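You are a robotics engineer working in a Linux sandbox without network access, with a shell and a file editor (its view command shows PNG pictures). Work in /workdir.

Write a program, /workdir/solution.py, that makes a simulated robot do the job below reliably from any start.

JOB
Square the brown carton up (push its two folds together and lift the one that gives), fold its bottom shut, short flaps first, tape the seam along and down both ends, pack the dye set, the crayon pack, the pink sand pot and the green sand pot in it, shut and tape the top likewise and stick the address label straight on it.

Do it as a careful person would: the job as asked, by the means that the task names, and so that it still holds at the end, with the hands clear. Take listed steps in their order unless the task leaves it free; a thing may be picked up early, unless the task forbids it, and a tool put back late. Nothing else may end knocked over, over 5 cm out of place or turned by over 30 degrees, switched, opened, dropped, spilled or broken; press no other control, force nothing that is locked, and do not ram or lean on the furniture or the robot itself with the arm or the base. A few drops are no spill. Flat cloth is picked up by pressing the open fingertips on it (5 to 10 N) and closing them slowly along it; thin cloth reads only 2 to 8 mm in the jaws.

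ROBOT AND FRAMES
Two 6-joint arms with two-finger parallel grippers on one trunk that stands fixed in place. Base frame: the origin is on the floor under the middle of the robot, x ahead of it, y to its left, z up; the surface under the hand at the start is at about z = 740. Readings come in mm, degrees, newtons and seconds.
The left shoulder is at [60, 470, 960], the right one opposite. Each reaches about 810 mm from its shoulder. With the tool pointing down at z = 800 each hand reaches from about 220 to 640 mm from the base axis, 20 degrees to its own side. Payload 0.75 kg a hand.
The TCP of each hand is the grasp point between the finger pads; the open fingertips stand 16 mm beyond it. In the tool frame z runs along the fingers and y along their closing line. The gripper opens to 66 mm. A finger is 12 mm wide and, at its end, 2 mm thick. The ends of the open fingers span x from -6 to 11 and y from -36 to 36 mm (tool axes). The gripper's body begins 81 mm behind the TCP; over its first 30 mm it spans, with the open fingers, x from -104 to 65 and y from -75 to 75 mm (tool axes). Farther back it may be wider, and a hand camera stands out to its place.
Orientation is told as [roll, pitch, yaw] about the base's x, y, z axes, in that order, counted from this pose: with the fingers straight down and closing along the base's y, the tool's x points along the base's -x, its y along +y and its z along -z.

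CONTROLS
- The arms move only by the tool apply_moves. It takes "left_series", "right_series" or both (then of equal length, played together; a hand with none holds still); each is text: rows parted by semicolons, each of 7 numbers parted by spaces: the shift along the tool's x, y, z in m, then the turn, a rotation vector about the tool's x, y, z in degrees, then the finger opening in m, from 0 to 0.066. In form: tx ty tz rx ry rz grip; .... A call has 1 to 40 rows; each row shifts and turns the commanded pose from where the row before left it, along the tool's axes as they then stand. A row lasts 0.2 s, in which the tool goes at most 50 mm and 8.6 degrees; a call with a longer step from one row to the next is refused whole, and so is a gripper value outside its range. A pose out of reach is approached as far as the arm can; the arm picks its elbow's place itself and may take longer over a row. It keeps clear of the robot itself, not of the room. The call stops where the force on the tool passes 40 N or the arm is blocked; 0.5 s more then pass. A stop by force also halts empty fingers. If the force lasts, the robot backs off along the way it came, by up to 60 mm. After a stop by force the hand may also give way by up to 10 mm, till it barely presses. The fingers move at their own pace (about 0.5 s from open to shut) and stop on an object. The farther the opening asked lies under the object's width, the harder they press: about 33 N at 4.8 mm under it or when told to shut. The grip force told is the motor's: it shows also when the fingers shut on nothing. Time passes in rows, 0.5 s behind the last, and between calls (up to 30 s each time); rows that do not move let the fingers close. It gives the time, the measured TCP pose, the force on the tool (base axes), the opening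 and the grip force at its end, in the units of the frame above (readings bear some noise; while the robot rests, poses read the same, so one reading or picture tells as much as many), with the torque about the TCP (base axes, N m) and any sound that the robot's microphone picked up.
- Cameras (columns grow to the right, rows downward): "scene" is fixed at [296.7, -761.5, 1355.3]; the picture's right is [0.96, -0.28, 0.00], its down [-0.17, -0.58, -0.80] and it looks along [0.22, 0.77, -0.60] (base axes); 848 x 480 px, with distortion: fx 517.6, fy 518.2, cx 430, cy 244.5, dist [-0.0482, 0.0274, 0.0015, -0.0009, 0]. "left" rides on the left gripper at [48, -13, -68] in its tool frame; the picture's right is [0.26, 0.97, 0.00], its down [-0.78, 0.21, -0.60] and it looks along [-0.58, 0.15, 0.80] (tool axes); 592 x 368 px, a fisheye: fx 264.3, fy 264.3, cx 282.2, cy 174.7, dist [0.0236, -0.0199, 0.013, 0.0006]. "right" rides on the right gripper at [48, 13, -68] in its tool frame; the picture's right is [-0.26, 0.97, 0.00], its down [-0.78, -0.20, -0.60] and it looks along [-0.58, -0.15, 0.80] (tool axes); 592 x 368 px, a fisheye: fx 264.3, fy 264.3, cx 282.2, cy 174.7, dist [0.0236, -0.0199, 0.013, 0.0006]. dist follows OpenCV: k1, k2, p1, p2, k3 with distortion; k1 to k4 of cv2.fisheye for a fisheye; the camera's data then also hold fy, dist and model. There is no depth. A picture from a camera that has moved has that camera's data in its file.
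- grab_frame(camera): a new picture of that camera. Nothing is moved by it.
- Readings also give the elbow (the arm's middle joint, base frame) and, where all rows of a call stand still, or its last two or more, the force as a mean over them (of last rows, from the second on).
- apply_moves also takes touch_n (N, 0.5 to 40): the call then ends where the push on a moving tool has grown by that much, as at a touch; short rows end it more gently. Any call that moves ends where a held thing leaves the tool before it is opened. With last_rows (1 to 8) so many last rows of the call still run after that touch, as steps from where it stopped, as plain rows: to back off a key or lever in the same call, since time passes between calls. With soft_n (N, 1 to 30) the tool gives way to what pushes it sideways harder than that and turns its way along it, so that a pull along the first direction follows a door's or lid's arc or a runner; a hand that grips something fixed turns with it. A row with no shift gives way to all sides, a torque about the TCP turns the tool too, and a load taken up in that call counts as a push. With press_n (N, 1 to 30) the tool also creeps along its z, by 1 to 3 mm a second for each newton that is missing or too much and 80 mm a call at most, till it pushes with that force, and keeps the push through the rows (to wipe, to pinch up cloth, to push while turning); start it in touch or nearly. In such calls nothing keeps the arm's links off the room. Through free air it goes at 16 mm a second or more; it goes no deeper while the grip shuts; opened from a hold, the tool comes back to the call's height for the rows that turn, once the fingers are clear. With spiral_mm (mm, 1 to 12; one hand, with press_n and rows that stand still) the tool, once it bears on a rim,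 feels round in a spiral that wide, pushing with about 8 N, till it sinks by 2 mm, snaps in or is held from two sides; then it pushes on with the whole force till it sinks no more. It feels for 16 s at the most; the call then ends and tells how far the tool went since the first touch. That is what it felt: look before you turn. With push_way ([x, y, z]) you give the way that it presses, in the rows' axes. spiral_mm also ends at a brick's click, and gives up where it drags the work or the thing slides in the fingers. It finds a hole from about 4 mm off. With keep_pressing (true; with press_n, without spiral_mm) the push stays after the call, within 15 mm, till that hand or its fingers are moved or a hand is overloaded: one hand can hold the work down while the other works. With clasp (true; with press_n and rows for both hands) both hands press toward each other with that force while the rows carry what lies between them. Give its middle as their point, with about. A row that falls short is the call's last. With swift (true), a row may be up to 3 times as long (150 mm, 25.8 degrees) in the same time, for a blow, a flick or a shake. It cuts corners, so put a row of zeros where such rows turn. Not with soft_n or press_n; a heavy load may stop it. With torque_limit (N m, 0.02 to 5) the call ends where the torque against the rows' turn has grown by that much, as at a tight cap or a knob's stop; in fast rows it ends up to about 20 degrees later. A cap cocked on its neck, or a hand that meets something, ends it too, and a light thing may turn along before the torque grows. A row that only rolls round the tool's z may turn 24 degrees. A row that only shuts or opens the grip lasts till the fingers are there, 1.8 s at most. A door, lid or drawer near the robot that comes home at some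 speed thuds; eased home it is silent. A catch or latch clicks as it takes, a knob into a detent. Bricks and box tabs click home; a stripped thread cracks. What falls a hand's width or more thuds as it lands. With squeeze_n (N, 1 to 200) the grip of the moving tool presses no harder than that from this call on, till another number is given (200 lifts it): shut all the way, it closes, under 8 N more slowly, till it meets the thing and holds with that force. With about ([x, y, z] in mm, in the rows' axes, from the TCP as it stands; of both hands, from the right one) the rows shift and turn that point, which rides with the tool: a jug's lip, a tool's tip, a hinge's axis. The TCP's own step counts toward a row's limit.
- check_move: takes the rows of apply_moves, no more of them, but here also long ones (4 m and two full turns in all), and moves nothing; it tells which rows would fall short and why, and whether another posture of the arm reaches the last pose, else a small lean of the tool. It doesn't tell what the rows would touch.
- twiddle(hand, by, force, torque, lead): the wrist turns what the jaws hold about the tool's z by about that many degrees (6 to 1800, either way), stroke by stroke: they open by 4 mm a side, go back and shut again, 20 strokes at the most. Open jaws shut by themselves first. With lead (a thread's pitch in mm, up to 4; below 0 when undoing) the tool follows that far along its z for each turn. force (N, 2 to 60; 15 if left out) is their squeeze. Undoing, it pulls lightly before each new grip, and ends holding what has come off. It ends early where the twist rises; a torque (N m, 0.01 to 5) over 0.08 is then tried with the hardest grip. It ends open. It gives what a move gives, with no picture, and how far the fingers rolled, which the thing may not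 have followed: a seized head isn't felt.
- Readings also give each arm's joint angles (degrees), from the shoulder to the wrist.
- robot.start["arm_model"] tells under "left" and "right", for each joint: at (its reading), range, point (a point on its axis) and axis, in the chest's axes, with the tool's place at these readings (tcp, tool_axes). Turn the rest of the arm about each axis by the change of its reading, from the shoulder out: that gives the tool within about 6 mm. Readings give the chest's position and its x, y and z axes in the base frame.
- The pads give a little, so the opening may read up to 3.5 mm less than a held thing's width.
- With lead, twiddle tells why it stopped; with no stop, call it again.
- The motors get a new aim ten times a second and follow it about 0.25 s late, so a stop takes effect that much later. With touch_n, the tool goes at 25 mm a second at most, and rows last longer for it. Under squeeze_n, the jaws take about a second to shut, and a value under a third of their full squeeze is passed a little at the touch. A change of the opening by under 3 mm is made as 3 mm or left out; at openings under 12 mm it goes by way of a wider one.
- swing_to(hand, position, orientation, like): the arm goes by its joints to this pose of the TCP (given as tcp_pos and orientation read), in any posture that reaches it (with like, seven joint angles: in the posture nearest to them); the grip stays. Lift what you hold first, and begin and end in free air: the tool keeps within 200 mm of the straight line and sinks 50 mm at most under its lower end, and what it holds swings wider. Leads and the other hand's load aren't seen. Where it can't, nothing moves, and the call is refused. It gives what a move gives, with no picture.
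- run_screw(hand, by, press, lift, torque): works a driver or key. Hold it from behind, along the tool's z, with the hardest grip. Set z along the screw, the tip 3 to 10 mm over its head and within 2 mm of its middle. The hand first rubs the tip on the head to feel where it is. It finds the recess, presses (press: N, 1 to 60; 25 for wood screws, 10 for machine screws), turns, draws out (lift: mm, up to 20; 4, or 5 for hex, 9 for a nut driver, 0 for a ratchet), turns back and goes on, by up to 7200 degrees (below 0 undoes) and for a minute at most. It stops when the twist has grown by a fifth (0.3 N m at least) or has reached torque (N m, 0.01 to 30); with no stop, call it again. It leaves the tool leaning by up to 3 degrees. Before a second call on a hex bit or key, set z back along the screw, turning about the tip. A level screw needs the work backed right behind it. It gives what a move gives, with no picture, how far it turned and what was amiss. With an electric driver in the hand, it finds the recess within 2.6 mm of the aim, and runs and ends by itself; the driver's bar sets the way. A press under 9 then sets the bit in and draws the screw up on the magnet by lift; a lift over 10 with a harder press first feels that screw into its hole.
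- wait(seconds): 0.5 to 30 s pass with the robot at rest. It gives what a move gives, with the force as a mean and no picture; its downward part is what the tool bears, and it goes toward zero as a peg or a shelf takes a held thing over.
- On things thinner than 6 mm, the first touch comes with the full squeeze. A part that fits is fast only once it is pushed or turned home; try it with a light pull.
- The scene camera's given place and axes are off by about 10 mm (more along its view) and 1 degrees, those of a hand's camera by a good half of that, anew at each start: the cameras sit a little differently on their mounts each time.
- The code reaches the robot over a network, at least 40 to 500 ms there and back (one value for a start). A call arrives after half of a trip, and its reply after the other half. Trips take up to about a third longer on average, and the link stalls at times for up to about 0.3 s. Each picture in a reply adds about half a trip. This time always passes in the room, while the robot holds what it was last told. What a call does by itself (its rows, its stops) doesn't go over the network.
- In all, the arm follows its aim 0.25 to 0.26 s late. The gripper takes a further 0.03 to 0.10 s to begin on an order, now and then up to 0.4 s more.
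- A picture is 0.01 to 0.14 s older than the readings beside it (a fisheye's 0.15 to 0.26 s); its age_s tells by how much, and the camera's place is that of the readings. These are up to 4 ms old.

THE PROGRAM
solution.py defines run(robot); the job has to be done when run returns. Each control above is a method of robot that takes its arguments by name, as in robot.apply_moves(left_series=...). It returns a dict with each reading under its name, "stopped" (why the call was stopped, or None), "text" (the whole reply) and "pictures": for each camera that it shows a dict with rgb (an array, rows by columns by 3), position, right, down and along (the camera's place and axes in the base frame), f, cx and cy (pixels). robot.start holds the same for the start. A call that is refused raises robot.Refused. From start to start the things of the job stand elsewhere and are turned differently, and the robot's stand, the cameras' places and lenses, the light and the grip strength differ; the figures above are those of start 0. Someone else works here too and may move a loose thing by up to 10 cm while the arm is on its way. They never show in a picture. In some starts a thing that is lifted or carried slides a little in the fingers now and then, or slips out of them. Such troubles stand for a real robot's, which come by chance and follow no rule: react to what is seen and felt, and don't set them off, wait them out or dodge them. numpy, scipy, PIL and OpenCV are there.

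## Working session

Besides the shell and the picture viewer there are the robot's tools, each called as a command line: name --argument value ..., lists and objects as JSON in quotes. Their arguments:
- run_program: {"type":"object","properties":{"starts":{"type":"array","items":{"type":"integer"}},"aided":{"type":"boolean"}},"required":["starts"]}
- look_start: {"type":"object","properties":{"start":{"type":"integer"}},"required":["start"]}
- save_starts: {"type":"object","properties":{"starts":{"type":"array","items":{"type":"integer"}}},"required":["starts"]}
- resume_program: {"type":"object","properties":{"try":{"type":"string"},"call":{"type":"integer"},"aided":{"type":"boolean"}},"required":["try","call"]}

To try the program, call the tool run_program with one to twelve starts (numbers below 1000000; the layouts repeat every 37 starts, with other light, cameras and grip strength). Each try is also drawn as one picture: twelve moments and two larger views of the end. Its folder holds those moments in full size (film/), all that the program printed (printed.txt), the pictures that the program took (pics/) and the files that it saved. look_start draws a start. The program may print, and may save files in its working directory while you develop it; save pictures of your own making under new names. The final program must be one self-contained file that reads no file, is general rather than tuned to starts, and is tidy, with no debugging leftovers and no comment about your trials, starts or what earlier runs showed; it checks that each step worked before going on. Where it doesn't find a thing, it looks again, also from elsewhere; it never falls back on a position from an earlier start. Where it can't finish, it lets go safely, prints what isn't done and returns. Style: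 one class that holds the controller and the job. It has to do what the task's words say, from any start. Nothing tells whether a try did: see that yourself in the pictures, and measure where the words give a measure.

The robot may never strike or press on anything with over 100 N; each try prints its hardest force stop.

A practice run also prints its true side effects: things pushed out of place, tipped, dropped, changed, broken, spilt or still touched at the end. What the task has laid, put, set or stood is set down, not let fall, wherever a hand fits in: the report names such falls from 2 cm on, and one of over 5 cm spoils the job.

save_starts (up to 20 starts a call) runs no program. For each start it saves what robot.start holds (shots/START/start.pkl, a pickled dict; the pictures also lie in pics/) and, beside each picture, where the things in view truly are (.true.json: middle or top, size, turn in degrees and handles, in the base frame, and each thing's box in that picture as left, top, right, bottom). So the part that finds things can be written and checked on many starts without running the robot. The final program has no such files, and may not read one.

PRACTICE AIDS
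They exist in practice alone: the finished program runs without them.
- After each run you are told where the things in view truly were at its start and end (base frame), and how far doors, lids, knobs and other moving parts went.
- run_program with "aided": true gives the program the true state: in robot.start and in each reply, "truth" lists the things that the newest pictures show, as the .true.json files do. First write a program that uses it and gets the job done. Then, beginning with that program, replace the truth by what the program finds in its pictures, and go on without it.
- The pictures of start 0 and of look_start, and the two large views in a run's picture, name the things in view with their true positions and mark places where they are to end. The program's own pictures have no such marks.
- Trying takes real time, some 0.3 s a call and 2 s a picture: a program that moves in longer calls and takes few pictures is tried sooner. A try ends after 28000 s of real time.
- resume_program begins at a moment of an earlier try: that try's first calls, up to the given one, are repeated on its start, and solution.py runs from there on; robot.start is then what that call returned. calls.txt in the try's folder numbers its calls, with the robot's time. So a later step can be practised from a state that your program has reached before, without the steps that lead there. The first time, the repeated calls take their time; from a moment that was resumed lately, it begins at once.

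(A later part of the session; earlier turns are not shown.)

```bash
cd /workdir && ./sm 087 1 "TROUBLE|NOT SEEN|FAIL|stopped in" | cut -c1-210; echo; ./lg2 087_start13 300 340 220
```

```text
== 087_start2
   NOT SEEN tape gun -0.62
[47|71] carry:1303 l 454,67,809 e 1,-1,1 g0 F1 stopped in row 6 (left hand): the held thing left the tool; the commanded pose is now the measured one 
TROUBLE 47 stopped in row 6 (left hand): the held thing left the tool; the commanded pose is now the measured o ['carry:1303']
END call 642
== 087_start13
[76|127] drag:796 l 341,-17,753 e -58,-6,3 g66 F7 r 344,-314,753 e -57,-5,3 g66 F6 stopped in row 3 (right hand): the force on the tool passed its limit at 41 N (the read
TROUBLE 76 stopped in row 3 (right hand): the force on the tool passed its limit at 41 N (the readings are from ['open_up:1589', 'drag:796']
TROUBLE 91 the carton isn't where and as it should be ['find_carton:110', 'find_carton:760']
[100|155] drag:796 l 349,-14,752 e -49,-3,2 g66 F5 r 352,-313,754 e -49,-4,4 g66 F4 stopped in row 4 (right hand): the force on the tool passed its limit at 40 N (the rea
TROUBLE 100 stopped in row 4 (right hand): the force on the tool passed its limit at 40 N (the readings are from ['open_up:1589', 'drag:796']
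TROUBLE 115 the carton isn't where and as it should be ['find_carton:110', 'find_carton:760']
[336|670] turn_over:1239 l 336,118,828 e 0,-22,21 g66 F3 r 371,-108,807 e -1,13,0 g66 F2 stopped in row 4 (left hand): the force on the tool passed its limit at 44 N (the
FAIL RuntimeError('stopped in row 4 (left hand): the force on the tool passed its limit at 44 N (the readings are from after the stop); the commanded pose is now the meas
FAIL RuntimeError('stopped in row 4 (left hand): the force on the tool passed its limit at 44 N (the readings are from after the stop); the commanded pose is now the measured one') ['<lambda>:3', 'go_on:95', 'f
== 087_start14
[534|1145] take_label:1429 l 608,96,812 e 0,1,-16 g15 F3 stopped in row 2 (left hand): the force on the tool passed its limit at 40 N (the readings are from after the sto
TROUBLE 534 stopped in row 2 (left hand): the force on the tool passed its limit at 40 N (the readings are from  ['stick_label:1446', 'take_label:1429']
END call 583
== 087_start16
TROUBLE 279 not in the fingers ['carry:1304', 'check_grip:135']
END call 582
== 087_start18
END call 628
== 087_start19
END call 589
== 087_start21
   NOT SEEN tape gun -0.53
TROUBLE 555 the left hand can't reach [652. 176. 878.] ['route:373', 'arc:350']
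END call 603
== 087_start23
[490|1077] take_gun:1060 r 407,-569,816 e 2,2,3 g0 F1 stopped in row 6 (right hand): the held thing left the tool; the commanded pose is now the measured one roller 587,1
TROUBLE 490 stopped in row 6 (right hand): the held thing left the tool; the commanded pose is now the measured  ['lay_strip:1205', 'take_gun:1060']
[549|1185] put_gun:1083 r 463,-374,800 e 34,13,-20 g0 F2 stopped in row 18 (right hand): the held thing left the tool; the commanded pose is now the measured one roller 1
TROUBLE 549 stopped in row 18 (right hand): the held thing left the tool; the commanded pose is now the measured ['put_gun:1083']
END call 649
== 087_start24
END call 570
== 087_start25
TROUBLE 150 the walls don't come square ['lock_square:912']
TROUBLE 363 the dye set sits badly in the fingers ['check_grip:136', 'check_grip:1282']
END call 649
== 087_start27
END call 543
== 087_start28
TROUBLE 511 the tape doesn't take ['tape_half:1148', 'dab:1124']
END call 628

[300|588] tape_half:1147 r 428,-346,919 e -1,1,-1 g22 F10  roller 139,-6,-32 RO 184,-34,20 
[301|590] dab:1121 r 428,-338,921 e 0,-1,1 g22 F12  roller 131,-2,-30 RO 184,-33,20 
[302|590] dab:1121 r 426,-334,921 e -1,1,1 g22 F11  roller 127,-4,-32 RO 184,-32,20 rip
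[303|593] tape_half:1149 l 340,46,916 e -1,2,1 g66 F24 r 429,-353,1005 e -1,-1,1 g22 F9  roller 149,-7,22 RO 190,-30,23 
[304|598] tape_half:1150 r 411,-237,1125 e 1,-3,2 g22 F9  roller 135,-4,35 RO 189,-32,23 
[305|599] tape_half:1152 r 406,-204,1106 e 1,-0,3 g22 F2  roller 100,-2,17 RO 188,-32,23 
[306|600] tape_half:1153 r 405,-205,1103 e 0,-1,-0 g22 F3  roller 104,-6,12 RO 189,-31,23 
[307|601] dab:1121 r 405,-204,1100 e 1,0,5 g22 F3  roller 97,-5,12 RO 188,-32,25 rip
[308|603] tape_half:1157 r 405,-177,1099 e 3,-5,4 g22 F6  roller 69,0,12 RO 187,-38,25 rip
[309|604] tape_half:1157 r 404,-181,1078 e 0,-4,3 g22 F5  roller 42,-4,11 RO 187,-36,28 rip
[310|606] tape_half:1157 r 401,-154,1077 e 2,-3,2 g22 F6  roller 10,-1,12 RO 187,-38,29 rip
[311|608] tape_half:1157 r 396,-125,1077 e 2,-4,1 g22 F6  roller -19,-4,12 RO 187,-39,32 rip
[312|609] tape_half:1164 r 390,-124,1105 e -1,-1,-1 g22 F8  roller -16,-4,31 RO 193,-33,24 
[313|612] tape_half:1165 r 413,-208,1028 e 9,-8,13 g22 F8  roller -7,4,63 RO 192,-33,33 
[314|614] tape_half:1166 r 439,-404,1033 e -0,3,0 g22 F6  roller 192,-9,61 RO 194,-34,23 snap
[315|615] put_gun:1083 r 437,-393,1018 e -0,2,-0 g22 F1  roller 183,-17,44 RO 194,-33,24 
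[316|621] put_gun:1083 r 403,-412,821 e 1,-1,1 g22 F8  roller 188,-2,-69 RO 194,-32,24 
[317|627] put_gun:1085 r 425,-570,822 e -0,-1,1 g22 F4  roller 574,145,-66 RO 194,-29,24 
[318|628] put_gun:1086 r 415,-573,793 e 1,-2,2 g22 F2  roller 573,134,-94 RO 194,-29,25 
[319|630] set_down:447 r 402,-572,749 e -4,-0,-2 g22 F2  roller 571,123,-142 RO 195,-29,25 
[320|632] leave_gun:1096 r 402,-572,749 e -3,0,-2 g46 F1  roller 574,122,-145 RO 194,-31,21 
[321|633] leave_gun:1098 r 405,-573,902 e -1,-1,2 g46 F4  
[322|635] lay_strip:1208 l 340,43,976 e -1,-2,1 g66 F4   | 358,-28,864 y102 t90 bbf90 fbf90 lbf91 lw87 rbf93
STEP 5 packing call 322 wall 1967 cpu 21
[323|636] look_at:745 l 340,43,976 e -1,-1,1 g66 F4 r 404,-572,973 e -2,0,-1 g46 F3  
[324|643] look_at:745 l 303,155,1014 e -2,-1,0 g66 F5 r 305,-223,1014 e 0,1,1 g66 F5  
   CARTON bottom guess [355.  -34.  -80.2] seen [355.  -31.5 -79.7   0. ] err [-3.5 -3.5 -1.7] share 0.85 358,-28,864 y102 t90 bbf90 fbf90 lbf91 lw87 rbf93
[327|644] turn_over:1228 l 303,155,1014 e -2,-1,0 g66 F5 r 305,-223,1014 e 0,1,1 g66 F5  
[328|650] turn_over:1228 l 326,124,901 e -1,-0,1 g66 F1 r 384,-188,900 e 1,-0,-0 g66 F3  
[329|652] turn_over:1229 l 332,93,852 e 0,-2,2 g66 F5 r 379,-159,851 e 1,-1,1 g66 F5  
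[330|653] turn_over:1230 l 332,96,849 e -0,1,-1 g66 F3  
[331|654] turn_over:1231 l 336,84,849 e 1,2,-1 g66 F17 r 377,-146,850 e 1,-1,0 g66 F12   | 360,-29,864 y102 t90 bbf90 fbf90 lbf91 lw87 rbf93
[332|656] turn_over:1232 l 332,83,877 e -2,1,-3 g66 F10 r 373,-145,878 e -3,1,-2 g66 F11   | 356,-29,891 y102 t90 bbf90 fbf90 lbf91 lw87 rbf93
[333|657] turn_over:1234 l 335,79,923 e -4,-3,-2 g66 F8 r 370,-144,924 e -2,2,-1 g66 F9   | 356,-30,938 y101 t90 bbf90 fbf90 lbf91 lw87 rbf93
[334|665] turn_over:1236 l 337,81,926 e -2,-2,1 g66 F8 r 369,-144,927 e -2,1,2 g66 F8   | 353,-30,912 y95 t90 bbf90 fbf90 lbf91 lw87 rbf93
[335|668] turn_over:1238 l 337,120,829 e -2,-4,13 g64 F36 r 370,-106,814 e -1,-1,-1 g66 F15   | 353,10,806 y96 t88 bbf90 fbf90 lbf91 lw87 rbf93
[336|670] turn_over:1239 l 336,118,828 e 0,-22,21 g66 F3 r 371,-108,807 e -1,13,0 g66 F2 stopped in row 4 (left hand): the force on the tool passed its limit at 44 N (the readings are from after the stop); the commanded 
FAIL RuntimeError('stopped in row 4 (left hand): the force on the tool passed its limit at 44 N (the readings are from after the stop); the commanded pose is now the measured one') ['<lambda>:3', 'go_on:95', 'fill:1610',
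```

View /workdir/runs/087_start16/film.png

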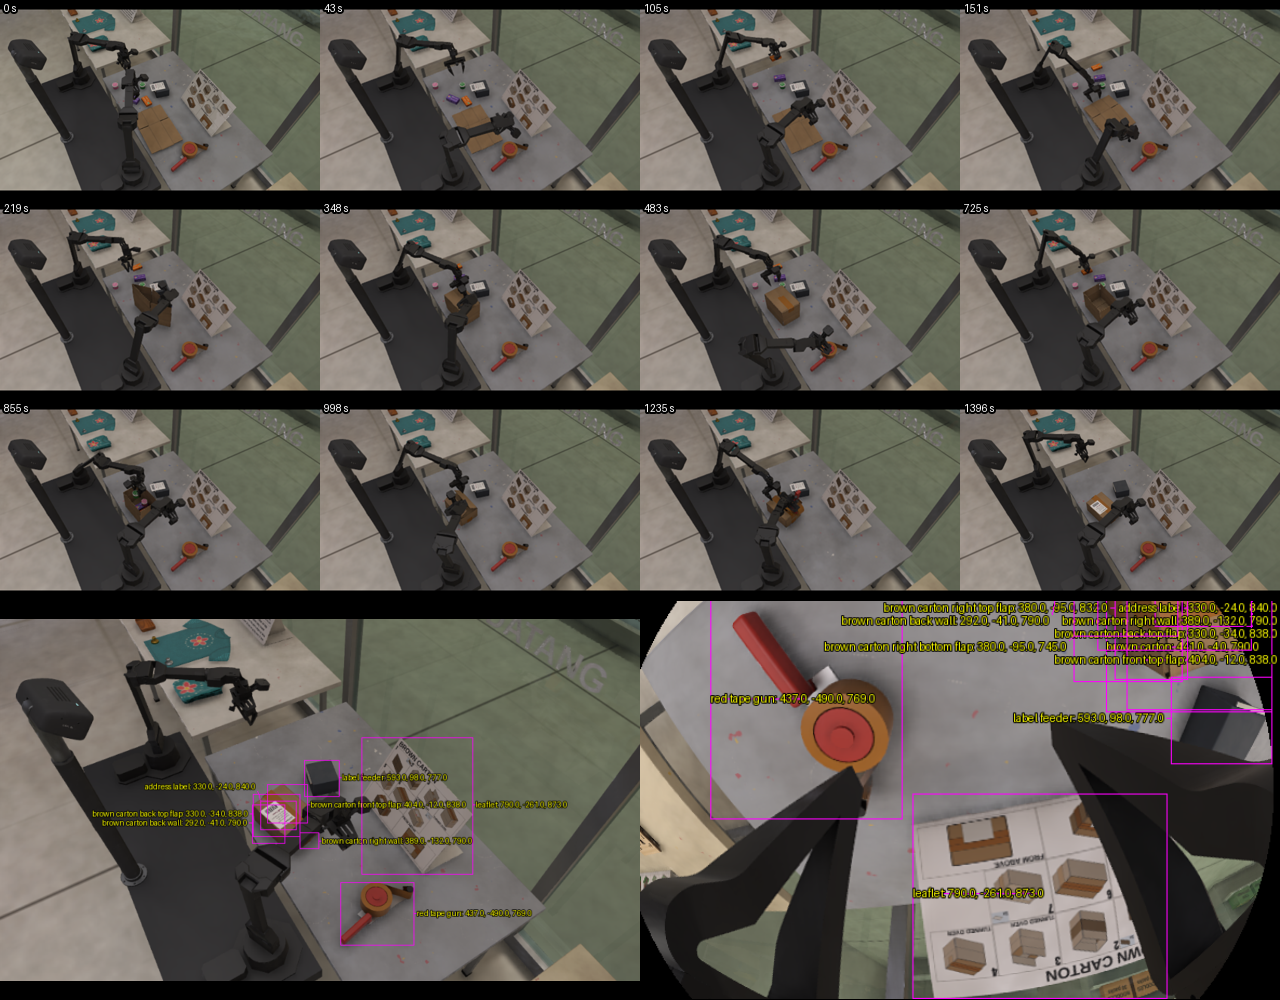

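```bash
cd /workdir && ls && wc -l src/*.py && cat src/j_job.py
```

```text
__pycache__
build.sh
cal
crop.py
ctl.py
dev.py
dry.py
e1.py
ed.py
gun1.py
guntest.py
job.py
last.sh
lay
lay.py
lg
lg2
lib.py
m2.py
mklay.py
mont.py
off.py
ortho.py
ov.py
pics
plan.py
pm.py
runs
sc.py
shots
sm
solution.py
src
src_082
src_083
src_085
src_086
st
start0
steps.py
sweep.py
t.py
t2.py
t3.py
t4.py
t5.py
v
vis.py
why.py
   41 src/a_head.py
  203 src/b_geom.py
   16 src/c_init.py
  260 src/d_arm.py
   96 src/e_sight.py
  153 src/f_find.py
  215 src/g_carton.py
  231 src/h_tape.py
  260 src/i_pack.py
  160 src/j_job.py
 1635 total

    # ------------------------------------------------------------------ the job

    def check(self, good, trouble):
        if not good:
            raise RuntimeError(trouble)

    def attempt(self, action):
        """Tells whether an action worked, and keeps its trouble if not."""
        try:
            action()
        except Exception as trouble:
            self.trouble = str(trouble)
            print(f"That didn't work: {trouble}")
            return False
        return True

    def persist(self, action, tries, look_again=None):
        """Tries an action till it works; after each failure the hands let go."""
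        for left in reversed(range(tries)):
            if self.attempt(action):
                return
            self.check(left, self.trouble)
            self.let_go()
            if look_again:
                look_again()

    def let_go(self):
        """Puts the tape gun down, opens the fingers where they hold something and lifts both hands clear."""
        if self.lever["right"].any():
            self.leave_gun()
        self.move(*[goal(grip=min(self.opening(h) + 25, 66), push=O) for h in HANDS], hold=2)
        self.fly(*[self.raised(h, self.state[h], self.want(h)[2] + 40) for h in HANDS], bend=0, step=15)
        self.fly(*map(self.rest, HANDS), over=1020)

    def take_stock(self):
        """Calibrates the arms and finds everything on the table."""
        views = self.survey()
        self.calibrate(views)
        self.balance(views)
        self.edges = self.table_edges(views)
        for name in LOOKS:
            if not self.locate(views, name):
                self.search("right" if name in ("tape gun", "flat carton") else "left", name)
        label, self.flat = self.things["label"], self.things.pop("flat carton")
        self.things["feeder"] = block(label["p"] + 26 * heading(label["yaw"] + 90), label["yaw"], (120, 118, 74))

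    def fixtures(self):
        return [self.things[name] for name in ("label", "feeder", "tape gun")]

    def choose_station(self):
        """Where the carton is worked on, and how far left of that it is packed. Gives the zones that this takes."""
        fixed, found = self.fixtures(), []
        for x, y in product(range(350, 411, 10), range(-50, 21, 10)):
            self.set_carton(vec(x, y), SEAM)
            above = [(vec(*g["p"][:2], 943) - d * self.a, g["R"], d) for g in map(self.stowed, GOODS) for d in range(0, 120, 10)]
            aside = max((d + 10 for p, R, d in above if not self.reaches("left", p, R)), default=0)
            zones = [block(self.spot(0, 0, TABLE), SEAM + k, (280, 116, 99)) for k in (0, 45, 90, 135)]
            zones += [block(self.spot(u, 0, TABLE), SEAM, dims) for u, dims in (
                (30, (400, 170, 99)), (-aside, (240, 170, 99)), (-aside - 180, (140, 60, 99)))]
            room = min(gap(corners(b, 7), zones) for b in fixed)
            cost = abs(x - 378) / 4 + abs(y + 5) / 6 + max(self.edges[0] + 100 - x, 0) / 2 - 2 * min(room, 18)
            found.append((cost, x, y, aside, zones))
        _, x, y, self.aside, zones = min(found)
        self.station = vec(x, y, 0)
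        self.set_carton(self.station, SEAM)
        self.open_carton = self.outline(-self.aside, RIM["open"], 14)
        return zones

    def squaring_ease(self, flat):
        """How well the hands can square the carton up where it lies."""
        a, (x, y, _), fixed = heading(flat["yaw"]), flat["p"], self.fixtures()
        near, far = flat["p"] - 195 * a, flat["p"] + 197 * a
        room = min(gap(corners(b, 7), [flat]) for b in fixed)
        return (min(self.ease("left", fixed, goal(near, lean(a, 30), 66), goal(near + 11 * Z, lean(a, 52), 66)),
                    self.ease("right", fixed, goal(far, lean(-a, 42), 66)), 4 * room - 8, 13)
                - max(abs(flat["yaw"] + 90) - 7, 0) - max(abs(x - 440) - 35, 0) / 4 - max(self.edges[0] + 110 - x, -190 - y, 0) / 4)

    def choose_place(self):
        """Where the carton is squared up."""
        found = [(self.squaring_ease(self.flat), -1, self.flat)]
        for x, y, yaw in product(range(380, 481, 20), range(-240, -39, 20), (-97, -90, -83)):
            place = block(vec(x, y, TABLE), yaw, self.flat["dims"])
            cost = size(place["p"] - self.flat["p"]) / 60 + abs(yaw + 90) / 7 + abs(x - 440) / 40 + 3
            found.append((self.squaring_ease(place) - cost, len(found), place))
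        return max(found)[2]

    def make_room(self):
        """Moves the goods out of the way of the carton and the hands."""
        flat = self.flat
        self.place = place = self.choose_place()
        zones = [block(flat["p"] + t * (place["p"] - flat["p"]), flat["yaw"] + t * (place["yaw"] - flat["yaw"]), (380, 250, 99))
                 for t in np.linspace(0, 1, 5)]
        zones += self.choose_station() + [{**place, "dims": vec(680, 110, 99)}]
        for _ in range(16):
            amiss = [name for name in GOODS if gap(corners(self.things[name], 4), zones[1:]) < 3
                     or self.packing_grip(name, self.things[name])[0] < 0]
            if not amiss:
                return
            order = sorted(amiss, key=lambda name: 6 * ("pot" in name) - self.parking_grip(name, self.things[name])[0])
            self.check(any(self.attempt(lambda: self.park(name, zones)) for name in order), "there is no room to work")
        raise RuntimeError("the goods don't get out of the way")

    def open_up(self):
        """Slides the flat carton to its place, opens it and stands it up."""
        self.set_carton(self.flat["p"] - 75 * heading(self.flat["yaw"]), self.flat["yaw"])
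        for _ in range(12):
            self.slant = self.find_carton("lying", self.slant)
            self.flat = {**self.flat, "p": self.spot(75, 0, TABLE), "yaw": self.yaw}
            if self.slant > 20:
                self.stand_up(self.slant, self.station + 120 * heading(SEAM), SEAM)
                return
            if size(self.flat["p"] - self.place["p"]) > 15 or abs(self.yaw - self.place["yaw"]) > 4:
                self.drag(self.flat, self.place)
            else:
                self.square_up()
                self.slant = 30
        raise RuntimeError("the carton doesn't open")

    def erect(self):
        """Opens the carton and stands it up square, bottom up. If it slips on the way, it may have landed either way."""
        def find_standing():
            self.find_carton("standing", self.slant)

        for _ in range(5):
            if not self.attempt(self.open_up):
                self.let_go()
            if self.attempt(find_standing):
                return self.persist(lambda: self.lock_square(120), 3, find_standing)
        raise RuntimeError("the carton doesn't stand")

    def fill(self):
        """Turns the carton over and packs it."""
        self.find_carton("bottom")
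        self.turn_over(self.station - self.aside * heading(SEAM))
        self.find_open()
        for name in STOWED:
            self.pack(name)
        del self.things["carton"]
        if self.aside:
            self.shove("left", self.aside)
        self.find_carton("open")

    def steps(self):
        return [("finding the things", self.take_stock), ("making room", self.make_room), ("squaring the carton up", self.erect),
                ("folding the bottom", lambda: self.shut("bottom")), ("taping the bottom", lambda: self.tape("bottom")),
                ("packing", self.fill), ("folding the top", lambda: self.shut("top")), ("taping the top", lambda: self.tape("top")),
                ("putting the tape gun back", self.restore_gun), ("sticking the label on", self.label)]

    def work(self):
        """Does the steps in their order, as far as they succeed, and takes the hands away."""
        steps = self.steps()
        while steps and self.attempt(steps[0][1]):
            steps.pop(0)
        print("Not done: " + ", ".join(name for name, _ in steps) if steps else "The carton is packed, taped and labelled.")
        self.attempt(self.let_go)


def run(robot):
    Packer(robot).work()
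```

```bash
cd /workdir && cat src/i_pack.py
```

```text
    # ------------------------------------------------------------------ the goods

    def turn_over(self, middle):
        """Clasps the carton by its end walls, rolls it over in the air and sets it on its taped bottom at middle."""
        start, end = 850, RIM["bottom"] + TABLE - 850

        def both(off, z, tilt, roll, push=0):
            ways = self.a, -self.a
            return [goal(self.middle - (LONG + off) * w + z * Z,
                         turn(tilt * np.cross(Z, w)) @ turn((roll - 15) * self.a) @ frame(w, Z), 66, push * w) for w in ways]

        self.fly(*both(45, 900, 35, 0), over=960)
        self.move(*both(15, start, 12, 0), step=15)
        self.settle(*HANDS, tolerance=2.5)
        self.move(*zip(both(2, start, 12, 0, 2), both(2, start, 12, 0, 9)), step=5, hold=1)
        self.move(*both(2, start + 30, 8, 0, 9), step=10, spin=3)
        self.set_carton(self.middle, SEAM)
        self.move(*both(2, 925, 0, 0, 9), step=10, spin=3)
        self.check(max(map(self.lack, HANDS)) < 20, "the carton isn't between the hands")
        self.move(*zip(*[both(2, 925, 0, roll, 9) for roll in range(30, 181, 30)]), spin=5)
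        self.set_carton(middle, SEAM)
        self.move(*zip(both(2, 925, 0, 180, 9), both(2, end + 50, 4, 180, 9), both(2, end + 12, 10, 180, 9)), step=12, spin=3)
        self.move(*zip(both(2, end - 1, 12, 180, 9), both(2, end - 1, 12, 180, 3), both(18, end + 3, 15, 180)), step=5)
        self.move(*zip(both(25, end + 50, 24, 180), both(60, 930, 40, 180)))

    def others(self, *names):
        return [thing for name, thing in self.things.items() if name not in names]

    def outline(self, u, height, margin):
        """The block that the carton takes up, shifted along its seam."""
        return block(self.spot(u, 0, TABLE), self.yaw, (2 * (LONG + margin), 2 * (WIDE + margin), height - TABLE))

    def grip_on(self, name, thing, grip, lift=0):
        """A waypoint with the open fingers round a thing's upper sides.

        The grip tells which way the hand leans from the thing's own, by how much, how far ahead of its middle, and how much aside.
        """
        angle, tilt, shift, roll = grip
        way, height = heading(thing["yaw"] + angle), max(thing["dims"][2] - (19 if "pot" in name else 17), 8.5)
        return goal(thing["p"] + shift * way + (height + lift) * Z, turn(roll * way) @ lean(way, tilt), 66)

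    def best_grip(self, name, thing, obstacles, *choices):
        """The ease, the hand and the grip of the best way to take a thing, among the given tilts, shifts and rolls."""
        return max((self.ease(hand, obstacles, self.grip_on(name, thing, grip), self.grip_on(name, thing, grip, 65))
                    - (abs(grip[1] - 20) + 2 * abs(grip[2]) * (len(choices[1]) > 1) + 8 * abs(grip[3])) / 20 - 3 * (hand == "right"), hand, grip)
                   for hand, grip in product(HANDS, product(range(0, 360, 20 if "pot" in name else 180), *choices)))

    def packing_grip(self, name, thing):
        gone = list(STOWED)[:list(STOWED).index(name) + 1]
        return self.best_grip(name, thing, self.others(*gone) + [self.open_carton], STOWED[name][4:5], STOWED[name][5:], (0,))

    def parking_grip(self, name, thing):
        more = [(0,), (0,)] if "pot" in name else [(-36, -20, 0, 20, 36), (-14, 0, 14)]
        return self.best_grip(name, thing, self.others(name), (8, 18, 28, 40), *more)

    def holds(self, hand):
        return self.opening(hand) > 15 and self.state[hand]["grip"] == 0

    def check_grip(self, hand, name, thing):
        """Looks whether a lifted thing sits in the fingers where it is meant to."""
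        colour, _, lies = LOOKS[name]
        self.check(self.holds(hand), f"the {name} isn't in the fingers")
        way = np.cross(self.state[hand]["R"][:, 1], Z)
        (shift,), share, _ = self.fit([self.look(hand)], colour, lambda shift: [
            thing["p"] + shift * way + part @ turn(thing["yaw"] * Z).T for part in lies[FLAT]], (0,), (3,), 1)
        self.check(abs(shift) < 12 and share > -.2, f"the {name} sits badly in the fingers")

    def bring(self, hand, end, over):
        """Carries what a hand holds to a waypoint at which it stands."""
        self.check(self.holds(hand), "the thing isn't in the fingers")
        self.fly(**{hand: self.raised(hand, goal(end["p"], end["R"]), over)}, over=over, step=25)
        self.go(hand, goal(end["p"] + 30 * Z), step=20)
        self.check(self.holds(hand), "the thing isn't in the fingers")
        self.set_down(hand, end["p"])

    def transfer(self, name, hand, grip, end):
        """Takes a thing up and lets go of it at the waypoint end. Tells whether it got there; if not, finds it anew."""
        def pose(thing, lift=65, back=0):
            lying = {**thing, "yaw": yaw + ("pot" not in name) * wrap(thing["yaw"] - yaw, 180)}
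            return self.grip_on(name, lying, grip - vec(0, 0, back, 0), lift)

        def carry():
            self.go(hand, pose(found), pose(found, 40), pose(found, 0), step=10)
            self.check(self.lack(hand) < 10, f"the fingers don't get round the {name}")
            self.ease_off(hand)
            self.go(hand, goal(grip=0), hold=1)
            self.go(hand, goal(pose(found, 60)["p"]), step=12, hold=2)
            self.check_grip(hand, name, {**found, "p": found["p"] + 60 * Z})
            self.bring(hand, end, over)

        yaw, over = self.things[name]["yaw"], 943 if "carton" in self.things else 865
        behind = next((back for back in (55, 30) if "pot" not in name
                       and self.ease(hand, self.others(name), pose(self.things[name], 65, back)) > -3), 0)
        found = self.hover(hand, name, lambda thing: pose(thing, 65, behind), 950)
        if not found:
            return False
        there = self.attempt(carry)
        if not there and self.holds(hand):
            self.attempt(lambda: self.bring(hand, pose(found, 0), over))
        elif "carton" in self.things:
            there = gap(vec(self.want(hand) * (1, 1, 0) + TABLE * Z), [self.things["carton"]]) < -20 or there
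        self.go(hand, goal(grip=62), hold=1)
        self.go(hand, self.raised(hand, self.state[hand], over), step=20)
        if not there:
            self.search(hand, name)
        return there

    def park(self, name, zones):
        """Moves a thing to a free place outside the zones, from which it can be packed. The right hand only passes it on to the left."""
        def handy(place):
            ease, taker, _ = (self.packing_grip if hand == "left" else self.parking_grip)(name, place)
            return ease - 8 * (taker == "right" == hand)

        ease, hand, grip = self.parking_grip(name, self.things[name])
        self.check(ease > -20, f"no hand gets at the {name}")
        others, found, best = self.others(name), [], (-np.inf, 0, None)
        for x, y, swing in product(np.arange(max(self.edges[0] + 45, 255), 690, 20), np.arange(self.edges[1] - 42, -20, -20), (0, -40, 40)):
            place = block(vec(x, y, TABLE), bearing(vec(x, y, 0) - MIRROR[hand] * SHOULDER) + swing - grip[0], GOODS[name])
            points = corners(place, 3)
            room = min(gap(points, others) - 18, gap(points, zones if hand == "left" else zones[:1]) - 8,
                       self.edges[1] - points[:, 1].max(), points[:, 0].min() - self.edges[0])
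            far = size((place["p"] - MIRROR["left"] * SHOULDER)[:2]) - (330 if "pot" in name else 460)
            if room > 0:
                found.append((min(room, 14) - abs(far) / 20 - abs(swing) / 20, len(found), place))
        for _, i, place in sorted(found)[::-1]:
            ease = self.ease(hand, others, self.grip_on(name, place, grip), self.grip_on(name, place, grip, 65))
            best = max(best, (min(ease, handy(place)) if ease > 0 else ease, i, place))
            if best[0] > 8:
                break
        self.check(best[0] > 0, f"there is no room for the {name}")
        if self.transfer(name, hand, grip, self.grip_on(name, best[2], grip)):
            self.things[name] = best[2]

    def stowed(self, name):
        """The waypoint at which a thing is let go in the carton, clear of the short flaps' sweep."""
        u, v, base, way, tilt, shift = STOWED[name]
        place = block(self.spot(u, v, TABLE + base), self.yaw, GOODS[name])
        return {**self.grip_on(name, place, (90 * way, tilt, shift, 0)), "R": turn(-u / 4 * self.f) @ lean(way * self.f, tilt)}

    def find_open(self):
        self.find_carton("open")
        self.things["carton"] = self.open_carton = self.outline(0, RIM["open"], 5)

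    def pack(self, name):
        """Puts a thing in its place in the carton, by way of a handier place if it needs one."""
        for _ in range(8):
            ease, hand, grip = self.packing_grip(name, self.things[name])
            if ease < -3:
                self.park(name, [self.open_carton])
            elif self.transfer(name, hand, grip, self.stowed(name)):
                del self.things[name]
                return
            else:
                self.find_open()
        raise RuntimeError(f"the {name} isn't in the carton")

    def shove(self, hand, distance):
        """Pushes the packed carton along its seam, away from a hand, with its open fingers."""
        way = self.away(hand)
        p = self.spot(0, 0, 800) - (LONG + 5) * way
        self.fly(**{hand: goal(p - 25 * way + 125 * Z, lean(way, 28), 66)}, over=930)
        self.go(hand, goal(p - 20 * way), step=20)
        self.go(hand, goal(p), goal(p + distance * way, push=2 * way), step=8)
        self.go(hand, goal(p + (distance - 25) * way, push=O), goal(p + (distance - 30) * way + 130 * Z), step=20)
        self.set_carton(self.middle + distance * way, self.yaw)

    # ------------------------------------------------------------------ the label

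    def edgewise(self, p, way, dip, side, slew, grip):
        """A waypoint with one finger over the other, on a plane that dips toward way, and slewed in that plane."""
        return goal(p, frame(cos(dip) * way - sin(dip) * Z, side * np.cross(Z, way)) @ turn(slew * Y), grip)

    def peel(self, label, dip, *hold):
        """The waypoints by which a finger scoops up the label's overhanging end till the other meets it, and peels it off."""
        way = heading(label["yaw"] + 90)
        crease = label["p"] + 75 * Z - 19 * way
        ahead, up = cos(dip) * way - sin(dip) * Z, sin(dip) * way + cos(dip) * Z
        scoop = [(crease - 38 * (cos(t * dip) * way - sin(t * dip) * Z) + 21 * ahead + 17 * (1 - t) * up, 34 * (1 - t)) for t in (0, .5, 1)]
        first, last = scoop[0][0] - 3 * Z, scoop[2][0]
        path = [(first - 25 * way + 70 * Z, 34), (first - 25 * way, 34), (first, 34), *scoop[1:],
                (last - 20 * way + 20 * Z, 0), (last - 40 * way + 110 * Z, 0)]
        return [self.edgewise(p, way, dip, *hold, grip) for p, grip in path]

    def on_label(self, hand, back, up, hold=None, grip=0):
        """A waypoint over the label's place, back from the end that the hand lays first: its own, or that of the other hand."""
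        way = self.away(hand)
        p = self.spot(0, -33, RIM["top"] + up) + (57 - back) * way
        return self.edgewise(p, way, 55, *hold, grip) if hold else goal(p, lean(-way, 42), 44)

    def label_ease(self, distance, hand, dip, *hold):
        """How well a hand peels the label off, once it has pushed the carton away by a distance, and lays it."""
        path = self.peel(self.things["label"], dip, *hold)
        carton = self.outline(distance * self.away(hand) @ self.a, RIM["top"] + 3, 8)
        return min(self.ease(hand, self.others("label") + [carton], *path[:3], path[-1]) + dip / 10,
                   self.ease(hand, self.others(), *[self.on_label(hand, *at, hold) for at in ((38, 110), (84, 15), (170, 80))]) + 2,
                   self.ease(OTHER[hand], [], *[self.on_label(hand, *at) for at in ((19, 0), (104, 60))]) + 6,
                   8 * gap(corners(carton, 9), self.others()) + 64) - abs(hold[1]) / 8 - distance / 40 - 3 * (distance > 0)

    def take_label(self):
        """Peels the label off its feeder, with the carton pushed out of the way meanwhile if need be. Gives the hand and how it holds."""
        distance, hand, dip, *hold = how = max(product((0, 50, 100, 150), HANDS, (55, 48, 40, 32), (1, -1), range(-45, 46, 15)),
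                                               key=lambda how: self.label_ease(*how))
        self.check(self.label_ease(*how) > -30, "no hand gets at the label")
        waiting = self.on_label(hand, 200, 150, hold)
        if distance:
            self.shove(hand, distance)
        self.check(any(self.hover(hand, "label", lambda label: self.peel(label, dip, *hold)[0], 960) for _ in range(2)),
                   "the label isn't on its feeder")
        path = self.peel(self.things["label"], dip, *hold)
        self.go(hand, path[1], step=15)
        self.settle(hand)
        self.go(hand, path[2], step=5)
        self.go(hand, *path[3:5], step=3, hold=3)
        self.go(hand, *path[5:], step=8)
        if distance:
            self.fly(**{hand: waiting}, over=waiting["p"][2])
            self.shove(OTHER[hand], distance)
            self.find_carton("top", hands=[OTHER[hand]])
        return hand, hold

    def stick_label(self):
        """Lays the label along the front top flap, far end first; the other hand holds it down and presses it on."""
        def lay(back, up, grip=0):
            return self.on_label(hand, back, up, hold, grip)

        def press(back):
            self.go(other, goal(self.want(other) + 12 * Z, push=O), self.on_label(hand, back, 12), step=12)
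            self.go(other, {**self.on_label(hand, back, 1), "push": -4 * Z}, goal(push=-9 * Z), step=4, hold=1)

        hand, hold = self.take_label()
        other = OTHER[hand]
        self.fly(**{hand: lay(38, 110), other: self.on_label(hand, -90, 80)}, over=RIM["top"] + 125)
        self.settle(hand)
        self.go(hand, lay(38, 80), lay(58, 52), lay(76, 30), lay(84, 15), step=6)
        self.go(other, self.on_label(hand, 10, 15), step=15)
        self.settle(other)
        press(19)
        press(50)
        self.go(hand, lay(86, 15, 12), hold=2)
        self.go(hand, lay(102, 9, 12), lay(135, 12, 12), lay(170, 80, 12), step=5)
        for back in (70, 86, 104):
            press(back)
        self.go(other, goal(self.want(other) + 60 * Z, push=O), step=15)

    def label(self):
        """Sticks the label on and looks whether it sits straight; tries anew if it has stayed on its feeder."""
        def shape(u, v, yaw):
            return [self.spot(u, v, RIM["top"]) + box(-57, 57, -38, 38, 0, 1) @ turn((self.yaw + yaw) * Z).T]

        for _ in range(3):
            self.find_carton("top")
            if not self.attempt(self.stick_label):
                self.let_go()
            views = self.look_at(self.spot(0, 0, RIM["top"] - 40))
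            (_, _, yaw), share, _ = self.fit(views, "white", shape, (0, -33, 0), (2, 2, 1))
            if share > .2:
                return self.check(abs(yaw) < 12, "the label isn't straight")
            self.check(self.locate(views, "label", 25), "the label is neither on the carton nor on its feeder")
        raise RuntimeError("the label doesn't come off its feeder")
```

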